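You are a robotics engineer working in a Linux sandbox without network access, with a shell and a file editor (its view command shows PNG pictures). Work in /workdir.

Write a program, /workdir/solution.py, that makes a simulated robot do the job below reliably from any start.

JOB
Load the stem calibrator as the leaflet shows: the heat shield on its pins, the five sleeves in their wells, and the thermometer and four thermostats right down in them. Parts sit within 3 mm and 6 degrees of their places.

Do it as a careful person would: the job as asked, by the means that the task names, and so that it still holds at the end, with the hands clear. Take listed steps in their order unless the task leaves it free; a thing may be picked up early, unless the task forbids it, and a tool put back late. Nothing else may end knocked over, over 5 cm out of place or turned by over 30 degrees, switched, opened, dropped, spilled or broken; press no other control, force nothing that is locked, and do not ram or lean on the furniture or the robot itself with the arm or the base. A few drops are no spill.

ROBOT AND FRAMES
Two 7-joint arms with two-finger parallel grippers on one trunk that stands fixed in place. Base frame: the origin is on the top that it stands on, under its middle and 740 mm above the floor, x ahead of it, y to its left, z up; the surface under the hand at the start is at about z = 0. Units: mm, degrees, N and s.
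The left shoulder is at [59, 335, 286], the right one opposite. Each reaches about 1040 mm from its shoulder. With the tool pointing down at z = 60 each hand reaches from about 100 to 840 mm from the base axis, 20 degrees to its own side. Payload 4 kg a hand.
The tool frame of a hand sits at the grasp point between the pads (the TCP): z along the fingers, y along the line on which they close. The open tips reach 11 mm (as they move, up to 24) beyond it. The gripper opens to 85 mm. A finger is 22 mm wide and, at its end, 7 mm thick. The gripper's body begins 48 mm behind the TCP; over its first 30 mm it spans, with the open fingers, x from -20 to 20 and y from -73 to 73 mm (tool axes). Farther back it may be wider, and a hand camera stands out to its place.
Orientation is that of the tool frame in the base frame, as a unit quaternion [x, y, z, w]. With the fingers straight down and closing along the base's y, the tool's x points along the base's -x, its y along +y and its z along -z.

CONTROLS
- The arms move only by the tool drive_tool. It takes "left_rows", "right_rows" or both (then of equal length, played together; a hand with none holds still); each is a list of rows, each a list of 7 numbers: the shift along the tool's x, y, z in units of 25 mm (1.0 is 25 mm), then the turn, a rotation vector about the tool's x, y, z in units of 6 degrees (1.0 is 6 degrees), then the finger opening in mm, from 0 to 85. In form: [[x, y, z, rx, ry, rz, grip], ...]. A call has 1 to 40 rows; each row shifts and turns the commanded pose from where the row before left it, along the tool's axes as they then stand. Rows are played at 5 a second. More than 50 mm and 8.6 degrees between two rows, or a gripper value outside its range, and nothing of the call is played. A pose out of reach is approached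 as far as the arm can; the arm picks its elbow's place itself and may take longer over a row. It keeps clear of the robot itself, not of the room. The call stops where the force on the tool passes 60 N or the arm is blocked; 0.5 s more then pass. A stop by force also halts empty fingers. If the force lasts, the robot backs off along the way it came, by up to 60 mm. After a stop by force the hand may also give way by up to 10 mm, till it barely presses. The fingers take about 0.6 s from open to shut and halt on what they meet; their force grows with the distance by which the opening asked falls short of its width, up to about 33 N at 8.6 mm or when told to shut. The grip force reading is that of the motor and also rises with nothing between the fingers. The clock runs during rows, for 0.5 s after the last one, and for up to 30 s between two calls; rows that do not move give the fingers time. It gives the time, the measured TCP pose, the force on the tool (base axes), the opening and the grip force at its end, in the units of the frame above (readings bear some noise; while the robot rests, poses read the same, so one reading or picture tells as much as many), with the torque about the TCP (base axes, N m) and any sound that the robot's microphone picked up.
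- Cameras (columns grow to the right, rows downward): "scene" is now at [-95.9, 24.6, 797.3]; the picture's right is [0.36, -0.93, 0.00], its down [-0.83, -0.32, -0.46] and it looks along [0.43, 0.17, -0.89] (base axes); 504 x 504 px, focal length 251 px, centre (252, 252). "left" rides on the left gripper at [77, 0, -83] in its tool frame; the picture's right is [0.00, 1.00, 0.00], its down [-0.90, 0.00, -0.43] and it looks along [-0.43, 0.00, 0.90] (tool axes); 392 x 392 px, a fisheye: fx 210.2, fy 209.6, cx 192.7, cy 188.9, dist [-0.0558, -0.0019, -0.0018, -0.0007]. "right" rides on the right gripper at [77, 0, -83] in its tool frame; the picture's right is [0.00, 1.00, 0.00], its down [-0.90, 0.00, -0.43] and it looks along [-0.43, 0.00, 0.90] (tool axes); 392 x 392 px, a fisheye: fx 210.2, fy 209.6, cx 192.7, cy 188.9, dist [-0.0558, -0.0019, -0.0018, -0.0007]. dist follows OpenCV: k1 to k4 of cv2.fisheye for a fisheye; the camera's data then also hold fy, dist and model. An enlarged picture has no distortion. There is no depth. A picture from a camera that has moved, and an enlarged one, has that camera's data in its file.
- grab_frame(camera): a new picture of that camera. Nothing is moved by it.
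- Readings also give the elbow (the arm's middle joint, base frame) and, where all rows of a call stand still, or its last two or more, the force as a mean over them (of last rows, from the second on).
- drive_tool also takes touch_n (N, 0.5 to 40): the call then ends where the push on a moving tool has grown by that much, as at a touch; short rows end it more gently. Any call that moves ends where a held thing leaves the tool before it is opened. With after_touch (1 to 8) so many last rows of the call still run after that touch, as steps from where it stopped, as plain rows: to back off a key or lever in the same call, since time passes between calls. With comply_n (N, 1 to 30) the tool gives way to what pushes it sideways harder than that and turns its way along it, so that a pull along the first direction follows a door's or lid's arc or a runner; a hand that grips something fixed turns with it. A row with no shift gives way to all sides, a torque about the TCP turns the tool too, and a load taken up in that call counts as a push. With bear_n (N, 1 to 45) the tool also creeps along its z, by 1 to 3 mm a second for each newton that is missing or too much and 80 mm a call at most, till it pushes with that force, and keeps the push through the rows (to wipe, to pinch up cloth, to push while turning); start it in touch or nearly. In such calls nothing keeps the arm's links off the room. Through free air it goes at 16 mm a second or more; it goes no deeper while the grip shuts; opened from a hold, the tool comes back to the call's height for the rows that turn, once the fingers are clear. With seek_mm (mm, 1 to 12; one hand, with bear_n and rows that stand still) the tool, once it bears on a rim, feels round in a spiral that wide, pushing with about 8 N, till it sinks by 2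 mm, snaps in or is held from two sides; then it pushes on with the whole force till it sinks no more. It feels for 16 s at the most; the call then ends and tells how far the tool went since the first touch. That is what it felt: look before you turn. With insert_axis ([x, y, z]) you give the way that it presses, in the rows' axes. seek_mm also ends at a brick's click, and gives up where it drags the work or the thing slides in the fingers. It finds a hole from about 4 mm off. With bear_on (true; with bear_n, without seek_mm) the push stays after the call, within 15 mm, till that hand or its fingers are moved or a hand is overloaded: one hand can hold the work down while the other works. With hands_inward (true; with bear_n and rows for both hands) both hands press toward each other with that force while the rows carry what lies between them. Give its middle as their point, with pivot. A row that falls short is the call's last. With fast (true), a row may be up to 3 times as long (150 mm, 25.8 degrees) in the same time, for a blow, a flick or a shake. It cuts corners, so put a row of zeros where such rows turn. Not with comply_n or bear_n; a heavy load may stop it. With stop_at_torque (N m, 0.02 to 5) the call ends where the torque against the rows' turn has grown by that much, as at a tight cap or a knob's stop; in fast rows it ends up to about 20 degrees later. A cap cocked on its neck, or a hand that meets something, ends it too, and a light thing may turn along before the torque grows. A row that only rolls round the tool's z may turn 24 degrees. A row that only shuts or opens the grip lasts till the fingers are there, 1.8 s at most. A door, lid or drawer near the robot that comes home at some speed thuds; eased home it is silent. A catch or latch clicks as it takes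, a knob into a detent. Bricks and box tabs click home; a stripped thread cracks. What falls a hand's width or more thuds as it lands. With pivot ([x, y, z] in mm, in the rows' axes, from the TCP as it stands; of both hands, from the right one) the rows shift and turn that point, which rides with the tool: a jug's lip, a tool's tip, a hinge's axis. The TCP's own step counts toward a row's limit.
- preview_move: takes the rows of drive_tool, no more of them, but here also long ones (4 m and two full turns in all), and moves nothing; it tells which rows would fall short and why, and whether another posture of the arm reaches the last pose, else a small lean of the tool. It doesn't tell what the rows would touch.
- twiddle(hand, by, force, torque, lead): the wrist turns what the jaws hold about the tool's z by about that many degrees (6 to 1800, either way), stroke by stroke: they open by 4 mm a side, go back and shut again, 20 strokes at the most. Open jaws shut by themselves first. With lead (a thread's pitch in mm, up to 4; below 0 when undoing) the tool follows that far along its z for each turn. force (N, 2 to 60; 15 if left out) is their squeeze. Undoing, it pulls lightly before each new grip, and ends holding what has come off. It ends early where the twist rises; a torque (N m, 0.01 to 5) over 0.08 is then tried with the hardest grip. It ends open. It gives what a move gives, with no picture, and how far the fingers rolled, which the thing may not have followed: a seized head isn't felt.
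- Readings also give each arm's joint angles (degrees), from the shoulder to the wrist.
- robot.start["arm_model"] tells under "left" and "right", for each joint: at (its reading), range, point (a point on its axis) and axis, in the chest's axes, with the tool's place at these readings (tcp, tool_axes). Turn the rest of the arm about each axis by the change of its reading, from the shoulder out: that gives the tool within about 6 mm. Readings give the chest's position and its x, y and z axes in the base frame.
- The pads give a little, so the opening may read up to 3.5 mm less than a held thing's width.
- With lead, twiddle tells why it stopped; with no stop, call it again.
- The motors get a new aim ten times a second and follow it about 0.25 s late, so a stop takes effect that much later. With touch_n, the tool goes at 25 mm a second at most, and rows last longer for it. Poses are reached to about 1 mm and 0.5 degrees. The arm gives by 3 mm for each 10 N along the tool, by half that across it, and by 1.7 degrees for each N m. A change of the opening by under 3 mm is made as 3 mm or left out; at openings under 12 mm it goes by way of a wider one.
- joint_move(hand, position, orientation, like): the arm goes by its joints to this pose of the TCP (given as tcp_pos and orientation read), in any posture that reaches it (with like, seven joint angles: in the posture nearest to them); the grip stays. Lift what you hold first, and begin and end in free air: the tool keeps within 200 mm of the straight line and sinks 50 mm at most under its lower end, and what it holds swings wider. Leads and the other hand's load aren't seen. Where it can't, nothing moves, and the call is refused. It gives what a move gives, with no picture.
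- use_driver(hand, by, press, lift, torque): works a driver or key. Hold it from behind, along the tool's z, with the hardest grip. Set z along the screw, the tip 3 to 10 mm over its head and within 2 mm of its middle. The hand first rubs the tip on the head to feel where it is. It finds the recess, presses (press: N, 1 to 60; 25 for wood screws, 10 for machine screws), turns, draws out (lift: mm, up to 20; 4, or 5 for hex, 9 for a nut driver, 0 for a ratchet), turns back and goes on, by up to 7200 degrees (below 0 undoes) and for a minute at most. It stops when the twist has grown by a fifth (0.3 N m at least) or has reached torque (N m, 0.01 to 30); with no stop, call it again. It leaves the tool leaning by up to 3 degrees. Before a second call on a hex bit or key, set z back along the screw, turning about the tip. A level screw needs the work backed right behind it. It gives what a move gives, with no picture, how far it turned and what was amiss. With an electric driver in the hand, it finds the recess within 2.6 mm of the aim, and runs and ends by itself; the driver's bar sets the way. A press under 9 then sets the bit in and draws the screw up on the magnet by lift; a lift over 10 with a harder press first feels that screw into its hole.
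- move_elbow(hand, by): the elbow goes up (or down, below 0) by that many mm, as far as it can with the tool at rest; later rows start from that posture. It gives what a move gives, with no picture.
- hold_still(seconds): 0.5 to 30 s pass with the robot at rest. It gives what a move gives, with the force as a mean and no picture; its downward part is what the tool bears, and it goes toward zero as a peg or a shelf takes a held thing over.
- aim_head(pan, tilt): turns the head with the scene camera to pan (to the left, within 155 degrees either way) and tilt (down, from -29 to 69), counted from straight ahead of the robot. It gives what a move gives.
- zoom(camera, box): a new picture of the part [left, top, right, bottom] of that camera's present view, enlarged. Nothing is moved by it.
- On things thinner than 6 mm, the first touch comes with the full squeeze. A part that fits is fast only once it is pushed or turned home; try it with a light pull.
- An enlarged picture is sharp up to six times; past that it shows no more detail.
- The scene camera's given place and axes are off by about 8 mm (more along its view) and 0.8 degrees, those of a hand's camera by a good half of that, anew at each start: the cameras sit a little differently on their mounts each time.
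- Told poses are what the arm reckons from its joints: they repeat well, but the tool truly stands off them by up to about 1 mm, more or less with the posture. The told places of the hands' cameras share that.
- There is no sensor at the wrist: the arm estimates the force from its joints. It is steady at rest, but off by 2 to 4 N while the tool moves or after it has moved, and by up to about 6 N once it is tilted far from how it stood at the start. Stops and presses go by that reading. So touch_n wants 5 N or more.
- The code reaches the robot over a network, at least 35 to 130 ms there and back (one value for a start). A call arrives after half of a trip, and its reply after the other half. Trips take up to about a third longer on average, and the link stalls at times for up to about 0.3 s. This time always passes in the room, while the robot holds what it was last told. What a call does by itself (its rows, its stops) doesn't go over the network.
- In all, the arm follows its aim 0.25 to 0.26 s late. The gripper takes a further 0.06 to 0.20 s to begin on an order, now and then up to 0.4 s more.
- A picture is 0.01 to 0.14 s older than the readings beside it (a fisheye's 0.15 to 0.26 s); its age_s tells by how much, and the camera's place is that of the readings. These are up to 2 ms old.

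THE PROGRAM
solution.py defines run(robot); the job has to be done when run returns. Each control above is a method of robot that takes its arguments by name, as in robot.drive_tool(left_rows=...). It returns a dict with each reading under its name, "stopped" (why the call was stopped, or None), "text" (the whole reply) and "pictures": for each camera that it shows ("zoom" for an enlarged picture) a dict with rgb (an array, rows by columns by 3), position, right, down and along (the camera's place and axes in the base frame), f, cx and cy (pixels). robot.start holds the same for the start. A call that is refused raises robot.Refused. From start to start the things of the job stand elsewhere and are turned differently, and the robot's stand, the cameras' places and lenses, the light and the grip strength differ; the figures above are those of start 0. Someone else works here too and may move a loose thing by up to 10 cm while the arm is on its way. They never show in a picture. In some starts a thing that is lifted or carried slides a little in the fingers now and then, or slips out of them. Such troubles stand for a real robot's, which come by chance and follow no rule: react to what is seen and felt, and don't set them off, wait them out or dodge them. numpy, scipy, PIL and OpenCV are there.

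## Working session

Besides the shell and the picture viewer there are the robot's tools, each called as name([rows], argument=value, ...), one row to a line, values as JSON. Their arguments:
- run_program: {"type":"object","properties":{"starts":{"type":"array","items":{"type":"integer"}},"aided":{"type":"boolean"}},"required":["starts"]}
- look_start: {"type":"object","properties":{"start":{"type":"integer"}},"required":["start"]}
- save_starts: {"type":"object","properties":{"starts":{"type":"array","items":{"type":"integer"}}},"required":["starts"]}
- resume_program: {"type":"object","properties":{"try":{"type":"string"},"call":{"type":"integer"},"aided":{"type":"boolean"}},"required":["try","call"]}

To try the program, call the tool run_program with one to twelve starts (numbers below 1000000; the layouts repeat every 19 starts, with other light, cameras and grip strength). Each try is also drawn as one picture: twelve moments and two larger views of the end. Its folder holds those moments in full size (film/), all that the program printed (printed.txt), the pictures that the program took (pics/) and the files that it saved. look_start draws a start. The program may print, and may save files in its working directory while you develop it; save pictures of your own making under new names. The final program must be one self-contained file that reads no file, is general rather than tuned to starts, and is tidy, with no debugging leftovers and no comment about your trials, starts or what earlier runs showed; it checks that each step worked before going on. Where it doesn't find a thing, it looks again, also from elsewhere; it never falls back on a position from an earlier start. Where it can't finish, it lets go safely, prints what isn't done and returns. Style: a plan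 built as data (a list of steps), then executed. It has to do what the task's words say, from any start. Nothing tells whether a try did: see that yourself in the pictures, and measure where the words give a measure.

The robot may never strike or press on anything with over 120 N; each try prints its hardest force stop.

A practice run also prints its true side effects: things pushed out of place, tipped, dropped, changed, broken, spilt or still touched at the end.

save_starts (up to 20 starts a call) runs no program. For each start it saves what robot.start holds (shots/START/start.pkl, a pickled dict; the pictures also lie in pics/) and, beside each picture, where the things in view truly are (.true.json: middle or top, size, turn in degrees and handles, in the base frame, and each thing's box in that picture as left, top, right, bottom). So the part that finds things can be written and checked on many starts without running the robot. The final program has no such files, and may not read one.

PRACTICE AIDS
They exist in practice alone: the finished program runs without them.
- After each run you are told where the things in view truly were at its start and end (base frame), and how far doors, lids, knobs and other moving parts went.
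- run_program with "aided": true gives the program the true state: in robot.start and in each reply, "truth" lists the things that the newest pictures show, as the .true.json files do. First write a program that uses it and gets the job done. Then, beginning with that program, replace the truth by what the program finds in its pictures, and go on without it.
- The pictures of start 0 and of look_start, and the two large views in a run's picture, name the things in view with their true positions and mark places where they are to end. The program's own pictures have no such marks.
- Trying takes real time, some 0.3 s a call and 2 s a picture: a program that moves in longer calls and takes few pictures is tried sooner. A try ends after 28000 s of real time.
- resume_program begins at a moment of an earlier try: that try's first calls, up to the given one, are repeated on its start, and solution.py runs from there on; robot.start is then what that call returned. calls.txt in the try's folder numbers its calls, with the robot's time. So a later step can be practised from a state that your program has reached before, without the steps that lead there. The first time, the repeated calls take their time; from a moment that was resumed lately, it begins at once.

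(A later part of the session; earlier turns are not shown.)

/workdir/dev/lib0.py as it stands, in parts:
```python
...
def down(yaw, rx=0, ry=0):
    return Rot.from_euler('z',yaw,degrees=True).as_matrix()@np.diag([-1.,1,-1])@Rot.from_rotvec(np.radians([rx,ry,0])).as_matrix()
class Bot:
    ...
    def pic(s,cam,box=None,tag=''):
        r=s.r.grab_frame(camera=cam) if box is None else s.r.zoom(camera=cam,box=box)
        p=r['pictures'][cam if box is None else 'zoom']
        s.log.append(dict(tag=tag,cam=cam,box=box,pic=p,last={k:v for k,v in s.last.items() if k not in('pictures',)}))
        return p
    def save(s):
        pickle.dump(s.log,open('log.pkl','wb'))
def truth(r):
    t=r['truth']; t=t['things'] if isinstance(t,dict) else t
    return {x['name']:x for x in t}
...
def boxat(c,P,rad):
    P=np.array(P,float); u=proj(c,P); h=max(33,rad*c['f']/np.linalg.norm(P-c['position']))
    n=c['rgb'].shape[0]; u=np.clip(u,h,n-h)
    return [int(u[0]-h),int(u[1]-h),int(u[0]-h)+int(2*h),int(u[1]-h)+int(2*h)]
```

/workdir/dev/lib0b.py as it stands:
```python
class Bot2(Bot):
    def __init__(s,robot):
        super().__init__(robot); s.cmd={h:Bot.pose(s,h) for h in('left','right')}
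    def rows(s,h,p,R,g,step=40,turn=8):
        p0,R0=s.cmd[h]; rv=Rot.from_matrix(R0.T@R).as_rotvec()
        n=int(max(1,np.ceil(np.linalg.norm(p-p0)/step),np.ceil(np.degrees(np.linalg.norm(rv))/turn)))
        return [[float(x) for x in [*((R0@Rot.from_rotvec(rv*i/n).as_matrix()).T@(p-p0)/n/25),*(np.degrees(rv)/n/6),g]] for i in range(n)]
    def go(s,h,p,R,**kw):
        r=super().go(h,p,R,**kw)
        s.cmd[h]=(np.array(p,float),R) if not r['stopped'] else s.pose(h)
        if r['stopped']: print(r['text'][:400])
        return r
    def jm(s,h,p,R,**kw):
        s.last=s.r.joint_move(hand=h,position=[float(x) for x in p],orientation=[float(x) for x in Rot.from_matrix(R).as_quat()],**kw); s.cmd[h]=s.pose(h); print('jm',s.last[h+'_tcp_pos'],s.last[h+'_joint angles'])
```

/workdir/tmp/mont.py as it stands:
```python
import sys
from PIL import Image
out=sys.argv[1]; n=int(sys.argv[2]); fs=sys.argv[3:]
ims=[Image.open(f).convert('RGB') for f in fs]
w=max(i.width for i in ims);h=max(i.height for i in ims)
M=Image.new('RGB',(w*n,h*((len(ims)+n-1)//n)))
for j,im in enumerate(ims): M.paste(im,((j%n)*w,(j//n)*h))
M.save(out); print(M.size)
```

```bash
cd /workdir; sed -E 's/None \[[^]]*\] elbow \[[^]]*\]//' runs/008_start1/printed.txt | head -40; python3 tmp/mont.py tmp/a.png 5 $(ls runs/008_start1/pics/*.png | grep -v /000_ | head -20);python3 tmp/mont.py tmp/b.png 5 $(ls runs/008_start1/pics/*.png | grep -v /000_ | tail -10)
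```

```text
right go [ 300 -200  450] err [-0.2 -0.1  0.2] [ 0.    0.   -0.11]  F [-1.6, 1.3, 1.2] w 85.3 0.0 t 2.1
jm [413.4, -48.0, 442.0] [114.8, -40.7, 57.6, 114.9, 30.9, 33.1, 113.2]
left go [450 330 250] err [ 0.1 -0.4 -0.4] [ 0.12 -0.23 -0.05]  F [-0.2, 1.6, 0.1] w 85.3 0.1 t 8.8
left go [466. 284. 160.] err [-0.1  0.  -0.9] [ 0.04 -0.11  0.03]  F [-0.9, 1.8, 2.1] w 45.2 0.0 t 11.3
left go [466. 284.  90.] err [ 0.2  0.3 -0.2] [ 0.04 -0.11  0.03]  F [0.0, 2.4, 0.4] w 45.2 0.0 t 15.0
left go [466. 284.  90.] err [ 0.2  0.3 -0.2] [ 0.04 -0.11  0.03]  F [-0.2, 2.4, 0.4] w 25.8 36.5 t 17.0
left go [466. 284. 170.] err [-0.3  0.6 -0.3] [ 0.04 -0.11  0.03]  F [-0.4, 1.0, -3.0] w 25.8 36.7 t 18.9
left go [330 250 430] err [-0.6  0.3 -0.8] [ 0.04 -0.11  0.03]  F [1.2, 1.5, -2.3] w 25.8 36.4 t 21.5
left go [310 150 430] err [-0.1 -0.7 -0.8] [ 0.04 -0.11  0.03]  F [-0.7, 2.3, -1.8] w 25.8 36.9 t 22.9
left go [330 250 430] err [-0.1  0.5 -0.4] [ 0.04 -0.11  0.03]  F [0.1, -0.1, -1.6] w 25.8 37.3 t 24.5
left go [466. 284. 160.] err [-0.1  0.2 -1.8] [ 0.04 -0.11  0.03]  F [-1.4, 2.2, -2.6] w 25.8 36.9 t 26.8
left go [466. 284.  90.] err [ 0.3  0.1 -0.2] [ 0.04 -0.11  0.03]  F [-0.8, 2.2, 2.8] w 25.8 36.6 t 30.3
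left go [466. 284.  90.] err [ 0.2  0.1 -1.4] [ 0.04 -0.11  0.03]  F [-0.2, 2.0, -0.3] w 45.2 0.0 t 31.9
left go [466. 284. 200.] err [ 0.1  0.7 -0.4] [ 0.19 -0.17  0.03]  F [-1.0, 1.9, -1.3] w 45.2 0.0 t 33.2
left go [200  30 220] err [-0.4 -0.5 -1.6] [ 0.04 -0.11  0.03]  F [-0.8, 2.4, -0.2] w 47.9 0.1 t 36.0
left go [110. -73. 200.] err [ 0.2 -0.4 -2. ] [ 0.04 -0.11  0.03]  F [-0.7, 1.5, -1.0] w 47.9 0.0 t 37.5
left go [110. -73. 112.] err [ 0.5  0.2 -1.7] [ 0.04 -0.11  0.03]  F [-0.3, 1.0, 0.8] w 47.9 0.2 t 41.9
left go [110. -73. 112.] err [ 0.5  0.1 -1.5] [ 0.04 -0.11  0.03]  F [-0.2, 0.8, 1.2] w 32.0 36.9 t 43.9
left go [110. -73. 220.] err [ 0.7  0.2 -1.5] [ 0.04 -0.11  0.03]  F [-0.4, 1.3, -2.5] w 32.0 36.5 t 46.2
left go [200  60 220] err [ 0.1 -0.1 -1.5] [ 0.04 -0.11  0.03]  F [-1.1, 1.1, -1.5] w 32.0 36.7 t 48.1
left go [330 250 220] err [-0.1  0.5 -1.1] [ 0.19 -0.17  0.03]  F [-0.4, 1.8, -2.0] w 32.0 37.0 t 50.0
left go [330 250 430] err [-0.5  0.  -0.8] [ 0.19 -0.17  0.03]  F [-1.0, 1.3, -2.0] w 32.0 36.8 t 52.1
left go [310 150 430] err [-0.2 -1.4 -1.2] [ 0.04 -0.11  0.03]  F [-0.7, 2.5, -1.7] w 32.0 36.7 t 53.4
left go [330 250 430] err [-0.7 -0.7 -0.8] [ 0.19 -0.17  0.03]  F [0.1, 0.7, -1.3] w 32.0 36.6 t 55.0
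left go [330 250 220] err [-0.3  0.3 -1.3] [ 0.19 -0.17  0.03]  F [-0.8, 1.5, -0.5] w 32.0 37.4 t 56.9
left go [200  60 220] err [-0.4 -0.8 -1.4] [ 0.04 -0.11  0.03]  F [-0.4, 1.9, -1.7] w 32.0 37.0 t 58.9
left go [110. -73. 220.] err [-0.4 -0.4 -1.9] [ 0.04 -0.11  0.03]  F [0.0, 2.2, -1.6] w 32.0 36.7 t 60.6
left go [110. -73. 195.] err [ 0.3  0.  -1.9] [ 0.04 -0.11  0.03]  F [-1.5, 2.2, -0.1] w 32.0 36.7 t 61.5
left go [110. -73. 112.] err [-0.2 -0.2 -1.7] [ 0.04 -0.11  0.03]  F [-0.3, 1.1, 0.1] w 32.0 36.2 t 65.6
left go [110. -73. 112.] err [-0.2 -0.1 -1.7] [ 0.04 -0.11  0.03]  F [-0.3, 1.2, 0.1] w 48.3 0.0 t 67.3
left go [110. -73. 220.] err [ 0.7  0.1 -1.8] [-0.11 -0.04  0.03]  F [0.2, 1.8, -2.0] w 48.3 0.0 t 68.7
left go [200  30 220] err [-0.1  0.3 -1.2] [-0.11 -0.04  0.03]  F [-1.0, 1.0, -1.2] w 48.3 0.0 t 70.2
left go [  30. -152.  200.] err [-0.7 -1.  -3.1] [ 0.04 -0.11  0.03]  F [-0.5, 1.8, -0.3] w 48.3 0.0 t 72.4
left go [  30. -152.  108.] err [-0.3  0.  -2.7] [ 0.04 -0.11  0.03]  F [-1.2, 1.6, 0.9] w 48.3 0.1 t 76.9
left go [  30. -152.  108.] err [-0.3  0.  -2.4] [ 0.04 -0.11  0.03]  F [0.1, 2.2, 0.3] w 32.0 36.7 t 78.9
left go [  30. -152.  220.] err [ 0.1 -0.9 -2.3] [ 0.04 -0.11  0.03]  F [-1.1, 2.3, -2.7] w 32.0 37.1 t 81.2
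left go [200  60 220] err [ 0.4 -0.5 -1.8] [ 0.04 -0.11  0.03]  F [-1.7, 1.7, -2.5] w 31.6 37.1 t 83.4
left go [330 250 220] err [ 0.2 -0.4 -1.5] [ 0.19 -0.17  0.03]  F [-0.7, 1.1, -0.5] w 31.6 36.5 t 85.3
left go [330 250 430] err [-0.9 -0.6 -1.7] [ 0.09 -0.21  0.03]  F [-0.2, 2.0, -2.1] w 31.6 36.4 t 87.4
left go [310 150 430] err [-0.7 -1.4 -2. ] [ 0.04 -0.11  0.03]  F [0.0, 2.1, -1.8] w 31.6 36.5 t 88.7
(1960, 1568)
(1960, 784)
```

View /workdir/tmp/a.png

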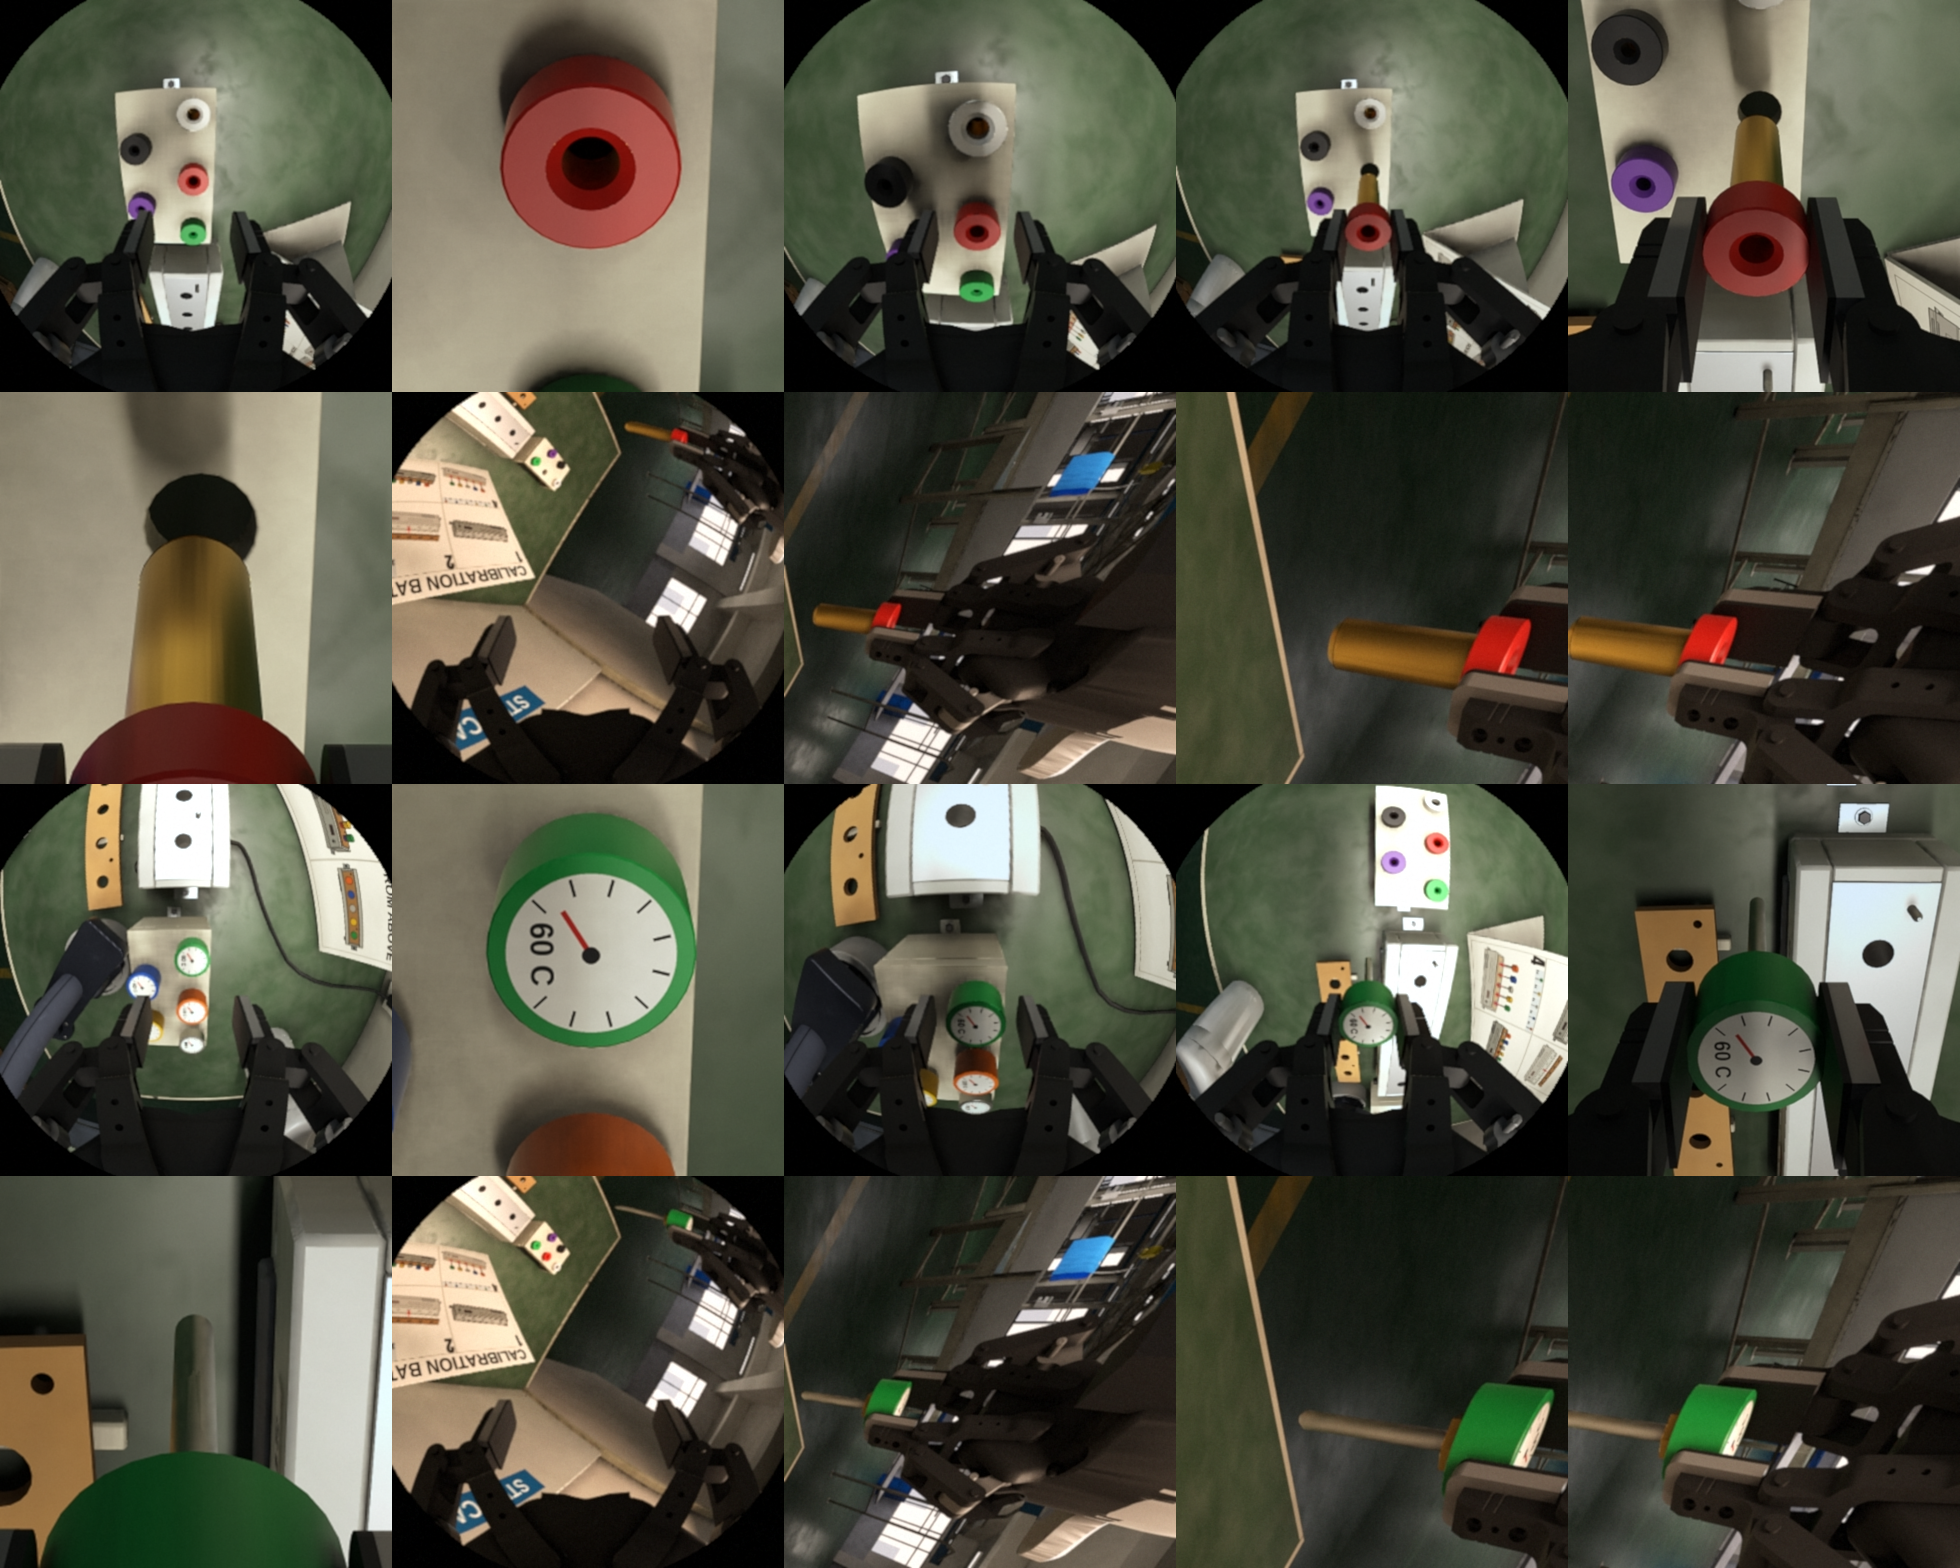

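View /workdir/tmp/b.png

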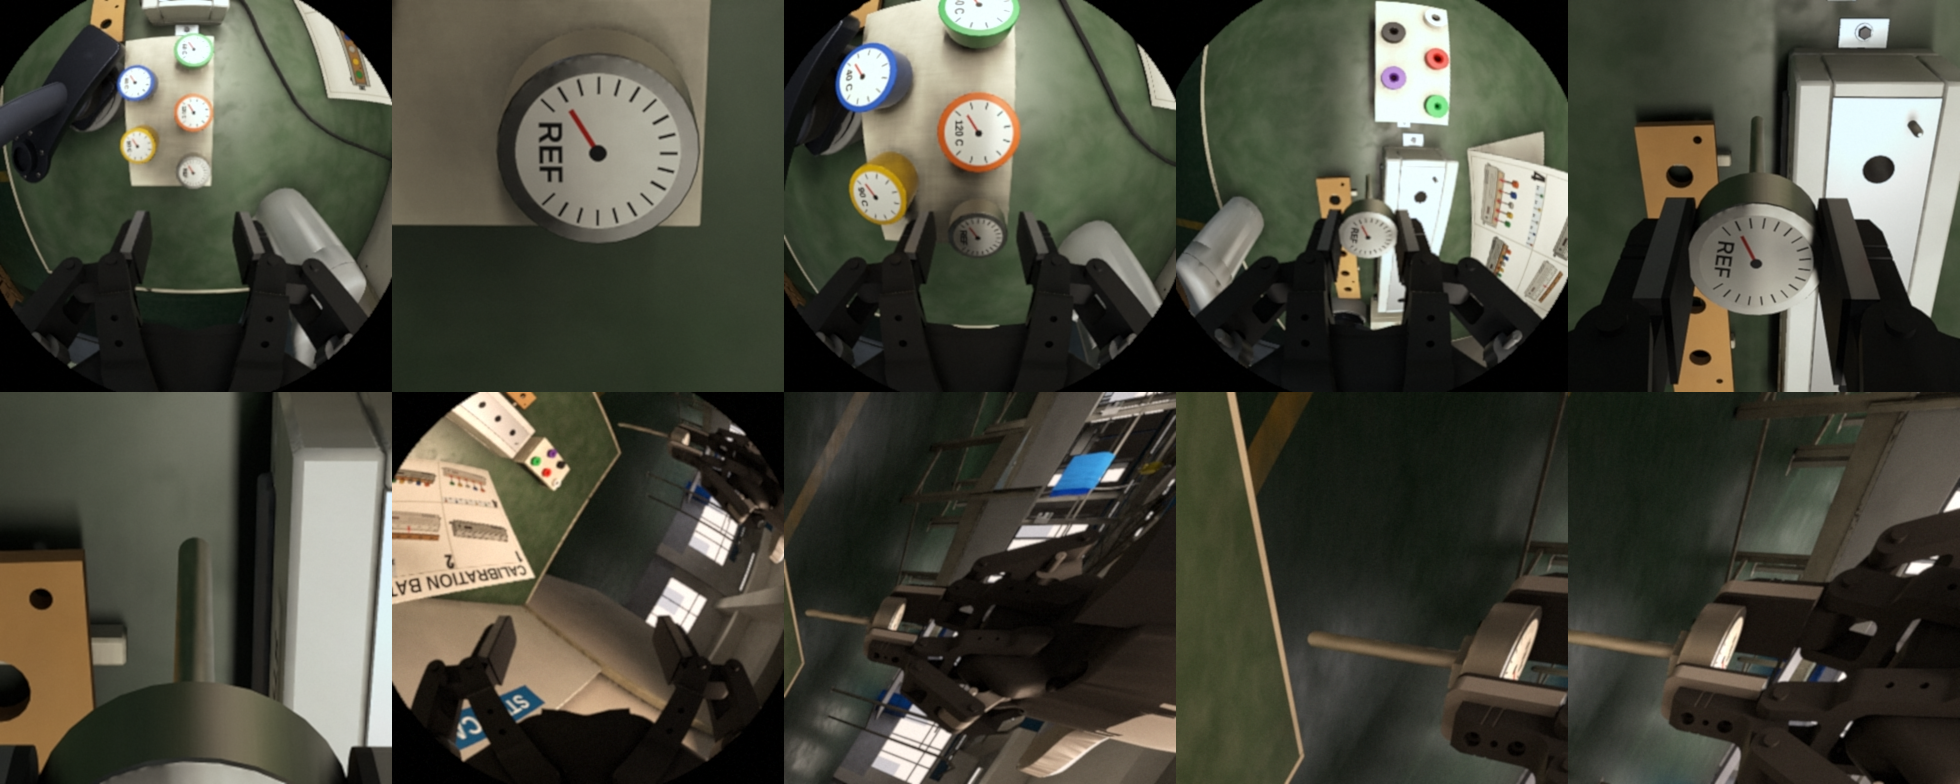

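```bash
cd /workdir; cat > dev/vis0.py <<'E'
import numpy as np, cv2, pickle
from scipy.spatial.transform import Rotation as Rot
from scipy.optimize import least_squares
from scipy.ndimage import map_coordinates, gaussian_filter1d
class View:
    def __init__(s,c,mount=np.zeros(6),shift=0.5):
        s.c=c; s.rgb=c['rgb'].astype(np.float32); s.R0=np.array([c['right'],c['down'],c['along']]).T; s.p0=np.array(c['position'],float)
        s.k=c.get('dist') if c.get('model')=='fisheye' else None
        s.f=np.array([c['f'],c.get('fy',c['f'])]); s.o=np.array([c['cx'],c['cy']])-shift; s.set(mount)
    def set(s,m):
        s.p=s.p0+s.R0@m[:3]; s.R=s.R0@Rot.from_rotvec(np.radians(m[3:6])).as_matrix(); return s
    def bend(s,t): k=s.k; return t*(1+k[0]*t**2+k[1]*t**4+k[2]*t**6+k[3]*t**8)
    def project(s,P):
        d=(np.asarray(P,float)-s.p)@s.R
        if s.k is None: return d[...,:2]/d[...,2:]*s.f+s.o
        r=np.hypot(d[...,0],d[...,1])+1e-9
        return d[...,:2]*(s.bend(np.arctan2(r,d[...,2]))/r)[...,None]*s.f+s.o
    def rays(s,uv):
        m=(np.asarray(uv,float)-s.o)/s.f
        if s.k is not None:
            r=np.linalg.norm(m,axis=-1,keepdims=True)+1e-9; t=r.copy()
            for _ in range(8): t=t+r-s.bend(t)
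            m=m/r*np.tan(t)
        return np.concatenate([m,np.ones_like(m[...,:1])],-1)@s.R.T
    def hit(s,uv,z):
        d=s.rays(uv); return s.p+d*((z-s.p[2])/d[...,2:])
    def sample(s,P):
        uv=s.project(P).astype(np.float32)
        return cv2.remap(s.rgb,uv[...,0],uv[...,1],cv2.INTER_LINEAR)
def ortho(v,c,yaw,hx,hy,res):
    a=np.array([np.cos(np.radians(yaw)),np.sin(np.radians(yaw)),0]); b=np.array([-a[1],a[0],0])
    X,Y=np.meshgrid(np.arange(-hx,hx,res),np.arange(hy,-hy,-res))
    return v.sample(np.array(c)+X[...,None]*a+Y[...,None]*b)
E
cat > dev/e5.py <<'E'
def run(robot):
    b=Bot2(robot)
    T=truth(robot.start)
    b.go('left',[400,480,330],down(0))
    b.go('right',[330,0,380],down(0))
    b.go('right',[250,100,300],down(-90))
    C=np.array([262.3,92.5,72]); a=np.array([1,1,0])/2**.5; n=np.array([-1,1,0])/2**.5
    for yaw,off,h in [(-135,(20,0),100),(-135,(-20,0),130),(-90,(20,0),100),(-45,(20,0),100),(-180,(20,0),100),(-135,(20,40),100),(-135,(20,-40),100)]:
        R=down(yaw); b.go('right',C-R@[off[0],off[1],h],R,hold=2)
        c=b.pic('right',tag='cal'); b.pic('right',[83,70,303,290],tag='calz')
    R=down(-135)
    for u in (140,-84):
        for s in (-30,30):
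            P=C+a*u-n*14
            b.go('right',P-R@[60,s,50],R,hold=2); c=b.pic('right',tag='pinf'); b.pic('right',boxat(c,P,40),tag='pin')
    S=np.array(T['heat shield']['centre'])+[0,0,4]; R=down(-133)
    for u in (-90,0,90):
        P=S+R[:,0]*u
        b.go('right',P-R@[50,0,110],R,hold=2); c=b.pic('right',tag='shf'); b.pic('right',boxat(c,P,70),tag='sh')
    b.go('right',[120,220,120],R)
    for w in (0,26,32,50,60,70,85):
        b.go('right',[60,190,45],R,g=w,hold=4); b.go('right',[60,190,0],R,touch_n=6,step=2); b.pic('right',[100,140,290,330],tag='touch')
    b.go('right',[120,220,120],R)
    b.save()
E
cat dev/lib0.py dev/lib0b.py dev/e5.py > solution.py
```

```text
(no output)
```

run_program(starts=[1], aided=true)

```text
start 1: the program ran to its end; ended at 73 s after 68 calls; force stops 0; side effects: none; picture: runs/009_start1/film.png
truly, at the start (base frame, mm): heat shield middle [158.0, 147.0, 14.0], turned -133.0 degrees; green well sleeve middle [426.0, 244.0, 41.0], turned -135.0 degrees; white well sleeve middle [506.0, 323.0, 41.0], turned -135.0 degrees; red well sleeve middle [466.0, 284.0, 41.0], turned -135.0 degrees; black well sleeve middle [452.0, 337.0, 41.0], turned -135.0 degrees; purple well sleeve middle [412.0, 298.0, 41.0], turned -135.0 degrees; reference thermometer middle [30.0, -152.0, 53.0], turned -135.0 degrees; orange stem thermostat middle [70.0, -112.0, 57.0], turned -135.0 degrees; yellow stem thermostat middle [16.0, -98.0, 57.0], turned -135.0 degrees; blue stem thermostat middle [56.0, -59.0, 57.0], turned -135.0 degrees; green stem thermostat middle [110.0, -73.0, 57.0], turned -135.0 degrees; calibrator leaflet middle [423.0, -88.0, 133.0], turned -118.0 degrees
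truly, at the end (base frame, mm): heat shield middle [158.0, 147.0, 14.0], turned -133.0 degrees; green well sleeve middle [426.0, 244.0, 41.0], turned -135.0 degrees; white well sleeve middle [506.0, 323.0, 41.0], turned -135.0 degrees; red well sleeve middle [466.0, 284.0, 41.0], turned -135.0 degrees; black well sleeve middle [452.0, 337.0, 41.0], turned -135.0 degrees; purple well sleeve middle [412.0, 298.0, 41.0], turned -135.0 degrees; reference thermometer middle [30.0, -152.0, 53.0], turned -135.0 degrees; orange stem thermostat middle [70.0, -112.0, 57.0], turned -135.0 degrees; yellow stem thermostat middle [16.0, -98.0, 57.0], turned -135.0 degrees; blue stem thermostat middle [56.0, -59.0, 57.0], turned -135.0 degrees; green stem thermostat middle [110.0, -73.0, 57.0], turned -135.0 degrees; calibrator leaflet middle [423.0, -88.0, 133.0], turned -118.0 degrees
 91.4, -13.6, 41.4, -31.6] elbow [26.1, -16.2, 564.1] F [0.5, 0.7, 2.3] w 59.8 0.2 t 60.2
time: 60.2
left_tcp_pos: [400.1, 479.9, 329.6]
left_orientation: [0.0, 1.0, 0.0, 0.001]
left_wrist_force: [-0.5, 0.5, -0.8]
left_moment: [0.06, -0.11, 0.08]
left_gripper_width: 85.3
left_grasp_force: 0.1
left_joint angles: [6.3, 9.1, 36.2, 93.9, -5.6, 78.7, -149.3]
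left_elbow: [131.0, 328.9, 701.0]
right_tcp_pos: [60.1, 190.5, 18.7]
right_orientation: [0.916, 0.402, 0.002, -0.002]
right_wrist_forc
right go [ 60 190  45] err [-0.4 -0.2  0.1] [-0.24  0.27 -0.08] None [97.3, 46.0, 12.5, 90.2, -13.0, 45.5, -32.4] elbow [26.9, -28.2, 577.1] F [0.5, 1.9, -1.1] w 70.0 0.1 t 61.8
right go [ 60 190   0] err [-0.4 -0.6 16.2] [-0.24  0.27 -0.23] stopped in row 17 (right hand): the force on the tool changed by as much as was asked; the commanded pose now lies on the row's line, as far along as the tool got [96.8, 48.8, 11.6, 91.0, -13.5, 41.9, -32.0] elbow [27.9, -14.1, 562.1] F [0.3, 0.0, 2.3] w 70.0 0.6 t 65.8
time: 65.8
left_tcp_pos: [400.1, 479.9, 329.6]
left_orientation: [0.0, 1.0, 0.0, 0.001]
left_wrist_force: [-0.5, 0.6, -0.7]
left_moment: [0.04, -0.12, 0.09]
left_gripper_width: 85.3
left_grasp_force: 0.2
left_joint angles: [6.3, 9.1, 36.2, 93.9, -5.6, 78.7, -149.3]
left_elbow: [131.0, 328.9, 701.0]
right_tcp_pos: [59.6, 189.4, 16.2]
right_orientation: [0.918, 0.397, -0.003, 0.001]
right_wrist_forc
right go [ 60 190  45] err [-0.2  0.5 -0.3] [ 0.2  -0.16 -0.23] None [97.5, 45.8, 12.5, 90.6, -12.5, 44.7, -33.0] elbow [26.0, -29.0, 578.0] F [0.2, -0.1, -0.7] w 85.3 0.0 t 67.3
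right go [ 60 190   0] err [ 0.   0.3 10.6] [ 0.2  -0.16 -0.23] stopped in row 20 (right hand): the force on the tool changed by as much as was asked; the commanded pose now lies on the row's line, as far along as the tool got [96.9, 49.3, 11.4, 91.3, -13.1, 40.6, -32.5] elbow [27.0, -12.1, 558.9] F [0.3, -0.8, 0.6] w 85.3 0.1 t 71.9
time: 71.9
left_tcp_pos: [400.1, 479.9, 329.6]
left_orientation: [0.0, 1.0, 0.0, 0.001]
left_wrist_force: [-0.5, 0.6, -0.8]
left_moment: [0.04, -0.12, 0.07]
left_gripper_width: 85.3
left_grasp_force: 0.1
left_joint angles: [6.3, 9.1, 36.2, 93.8, -5.6, 78.7, -149.3]
left_elbow: [131.0, 328.9, 701.0]
right_tcp_pos: [60.0, 190.3, 10.6]
right_orientation: [0.918, 0.397, 0.002, -0.001]
right_wrist_forc
right go [120 220 120] err [-2.1 -0.4 -5.4] [-0.2   0.16  0.29] None [90.6, 43.3, 12.3, 79.5, -10.1, 58.4, -29.0] elbow [62.1, -39.9, 591.1] F [-0.9, 3.2, -0.3] w 85.3 0.1 t 73.5
```

```bash
cd /workdir; grep -E "^right go" runs/009_start1/printed.txt | sed -E 's/elbow \[[^]]*\]//; s/the force on the tool changed.*tool got//' | cut -c1-220; python3 tmp/mont.py tmp/a.png 5 $(ls runs/009_start1/pics/*zoom.png | head -20)
```

```text
right go [330   0 380] err [-0.9 -0.3  0.3] [0. 0. 0.] None [47.7, 15.5, -4.0, 74.9, 1.1, 89.7, 128.3]  F [0.3, 0.7, -0.1] w 85.3 0.1 t 2.8
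right go [250 100 300] err [-0.3 -0.4 -0.1] [0.   0.   0.16] None [71.2, 22.6, 8.0, 79.4, -3.1, 78.3, 26.9]  F [0.8, 1.6, 2.3] w 85.3 0.1 t 6.0
right go [248.2  78.4 172. ] err [ 0.04 -0.36 -0.2 ] [ 0.19 -0.17  0.03] None [77.4, 27.2, 17.7, 98.5, -9.6, 55.5, -11.1]  F [1.2, 2.6, 0.6] w 85.3 0.2 t 8.1
right go [276.4 106.6 202. ] err [-0.64  0.16 -0.1 ] [ 0.19 -0.17  0.03] None [75.0, 29.6, 17.7, 88.0, -9.5, 63.7, -10.2]  F [-0.9, 1.7, 1.1] w 85.3 0.0 t 9.6
right go [262.3  72.5 172. ] err [ 0.1  0.6 -0.4] [ 0.08 -0.08 -0.  ] None [68.0, 27.1, 7.0, 97.8, -3.8, 55.3, 30.4]  F [-0.4, 4.0, 0.5] w 85.3 0.0 t 11.8
right go [276.4  78.4 172. ] err [-0.54  0.64 -0.3 ] [ 0.06 -0.15 -0.03] None [58.4, 28.6, -5.4, 95.3, 3.2, 56.1, 70.1]  F [0.0, -0.1, 0.5] w 85.3 0.0 t 14.0
right go [242.3  92.5 172. ] err [0.  0.5 0.4] [-0.11 -0.11  0.11] None [85.9, 29.8, 28.8, 96.2, -16.2, 58.2, -51.6]  F [0.4, 2.3, 0.6] w 85.3 0.1 t 18.4
right go [219.9 106.6 172. ] err [ 0.43  0.36 -0.3 ] [ 0.09 -0.21  0.18] None [81.8, 29.1, 17.8, 95.2, -10.0, 57.1, -15.5]  F [1.2, 0.8, 1.6] w 85.3 0.1 t 20.7
right go [276.4  50.1 172. ] err [-0.04 -0.17  0.5 ] [ 0.09 -0.21  0.03] None [73.0, 25.9, 18.1, 100.7, -9.4, 54.7, -6.1]  F [0.6, 1.0, 1.2] w 85.3 0.1 t 22.1
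right go [350. 118. 122.] err [-0.28  0.34 -0.8 ] [0.11 0.04 0.13] None [67.0, 40.9, 17.3, 84.0, -13.5, 57.2, -1.2]  F [-0.2, 0.0, 0.4] w 85.3 0.0 t 23.8
right go [307.6 160.4 122. ] err [-0.75  0.22 -0.4 ] [0.11 0.04 0.13] None [72.6, 42.6, 17.0, 80.3, -13.5, 59.0, -7.9]  F [-0.5, 1.0, -0.6] w 85.3 0.1 t 25.2
right go [191.6 -40.4 122. ] err [-0.19  0.24  0.2 ] [0.11 0.04 0.13] None [80.0, 18.5, 18.5, 126.0, -9.9, 36.7, -9.4]  F [-0.3, 0.5, 0.7] w 85.3 0.1 t 27.4
right go [149.2   2.  122. ] err [-0.16 -0.29 -0.1 ] [0.11 0.04 0.13] None [87.9, 21.0, 16.9, 121.6, -9.8, 38.6, -19.2]  F [1.5, -0.3, 2.5] w 85.3 0.1 t 28.9
right go [ 62.5  44.6 128. ] err [-0.42  0.29 -0.2 ] [0.16 0.2  0.03] None [101.9, 23.4, 16.6, 115.7, -9.9, 42.0, -32.3]  F [1.7, -0.1, 0.4] w 85.3 0.1 t 30.5
right go [123.9 110.4 128. ] err [0.4  0.27 0.1 ] [0.16 0.2  0.03] None [92.4, 30.6, 15.9, 102.5, -10.9, 48.3, -24.3]  F [0.2, 2.4, 1.1] w 85.3 0.1 t 32.2
right go [185.3 176.3 128. ] err [0.02 0.45 0.  ] [0.16 0.2  0.03] None [84.9, 38.8, 15.1, 86.3, -11.5, 56.3, -19.6]  F [0.1, 1.0, 0.7] w 85.3 0.1 t 33.8
right go [120 220 120] err [ 1.6 -0.8 -0.4] [0.11 0.05 0.03] None [92.4, 43.1, 16.1, 79.7, -12.9, 59.0, -26.8]  F [1.6, 0.2, -0.3] w 85.3 0.1 t 35.0
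right go [ 60 190  45] err [ 1.5 -1.3  0.2] [-0.06 -0.15 -0.08] None [98.5, 45.9, 14.3, 90.8, -14.2, 45.1, -31.4]  F [1.0, 0.2, 1.5] w 0.0 29.9 t 37.0
right go [ 60 190   0] err [ 1.6 -1.4 23.7] [-0.06 -0.15 -0.08] stopped in row 14 (right hand):  [98.0, 48.0, 13.6, 91.3, -14.6, 42.6, -31.0]  F [0.7, 0.8, 3.4] w 0.0 29.8 t 40.2
right go [ 60 190  45] err [ 0.2 -0.3  0. ] [0.22 0.35 0.39] None [97.7, 45.8, 13.4, 90.8, -14.2, 44.9, -30.8]  F [0.5, 1.0, -0.2] w 25.8 0.0 t 41.8
right go [ 60 190   0] err [ 0.1  0.1 23.9] [0.07 0.41 0.39] stopped in row 13 (right hand):  [97.4, 48.0, 12.7, 91.2, -14.6, 42.4, -30.5]  F [0.8, -0.3, 2.3] w 25.8 0.1 t 45.0
right go [ 60 190  45] err [-0.3  0.2 -0.1] [-0.01 -0.26 -0.23] None [98.4, 46.0, 13.8, 90.5, -13.7, 45.2, -32.1]  F [0.8, 0.5, 1.2] w 32.0 0.1 t 46.6
right go [ 60 190   0] err [-0.5  0.2 23.4] [-0.06 -0.15 -0.23] stopped in row 13 (right hand):  [97.9, 48.1, 13.1, 91.0, -14.1, 42.5, -31.8]  F [0.5, 1.3, 3.2] w 32.0 0.1 t 49.7
right go [ 60 190  45] err [ 0.7 -0.4 -0.4] [-0.06 -0.15 -0.23] None [98.1, 45.9, 13.5, 90.6, -13.4, 45.1, -32.2]  F [1.5, 1.8, 0.8] w 50.0 0.0 t 51.3
right go [ 60 190   0] err [ 0.5 -0.4 20.9] [-0.06 -0.15 -0.23] stopped in row 15 (right hand):  [97.6, 48.3, 12.7, 91.1, -13.9, 42.2, -31.8]  F [1.2, 0.4, 1.1] w 50.0 0.0 t 54.9
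right go [ 60 190  45] err [ 0.4 -0.1 -0.2] [ 0.41 -0.07  0.39] None [97.7, 45.7, 12.9, 91.0, -13.1, 44.4, -31.8]  F [0.8, 1.5, 1.8] w 59.8 0.2 t 56.5
right go [ 60 190   0] err [ 0.1  0.5 18.7] [ 0.3  -0.12  0.39] stopped in row 16 (right hand):  [97.2, 48.4, 12.1, 91.4, -13.6, 41.4, -31.6]  F [0.5, 0.7, 2.3] w 59.8 0.2 t 60.2
right go [ 60 190  45] err [-0.4 -0.2  0.1] [-0.24  0.27 -0.08] None [97.3, 46.0, 12.5, 90.2, -13.0, 45.5, -32.4]  F [0.5, 1.9, -1.1] w 70.0 0.1 t 61.8
right go [ 60 190   0] err [-0.4 -0.6 16.2] [-0.24  0.27 -0.23] stopped in row 17 (right hand):  [96.8, 48.8, 11.6, 91.0, -13.5, 41.9, -32.0]  F [0.3, 0.0, 2.3] w 70.0 0.6 t 65.8
right go [ 60 190  45] err [-0.2  0.5 -0.3] [ 0.2  -0.16 -0.23] None [97.5, 45.8, 12.5, 90.6, -12.5, 44.7, -33.0]  F [0.2, -0.1, -0.7] w 85.3 0.0 t 67.3
right go [ 60 190   0] err [ 0.   0.3 10.6] [ 0.2  -0.16 -0.23] stopped in row 20 (right hand):  [96.9, 49.3, 11.4, 91.3, -13.1, 40.6, -32.5]  F [0.3, -0.8, 0.6] w 85.3 0.1 t 71.9
right go [120 220 120] err [-2.1 -0.4 -5.4] [-0.2   0.16  0.29] None [90.6, 43.3, 12.3, 79.5, -10.1, 58.4, -29.0]  F [-0.9, 3.2, -0.3] w 85.3 0.1 t 73.5
(1960, 1568)
```

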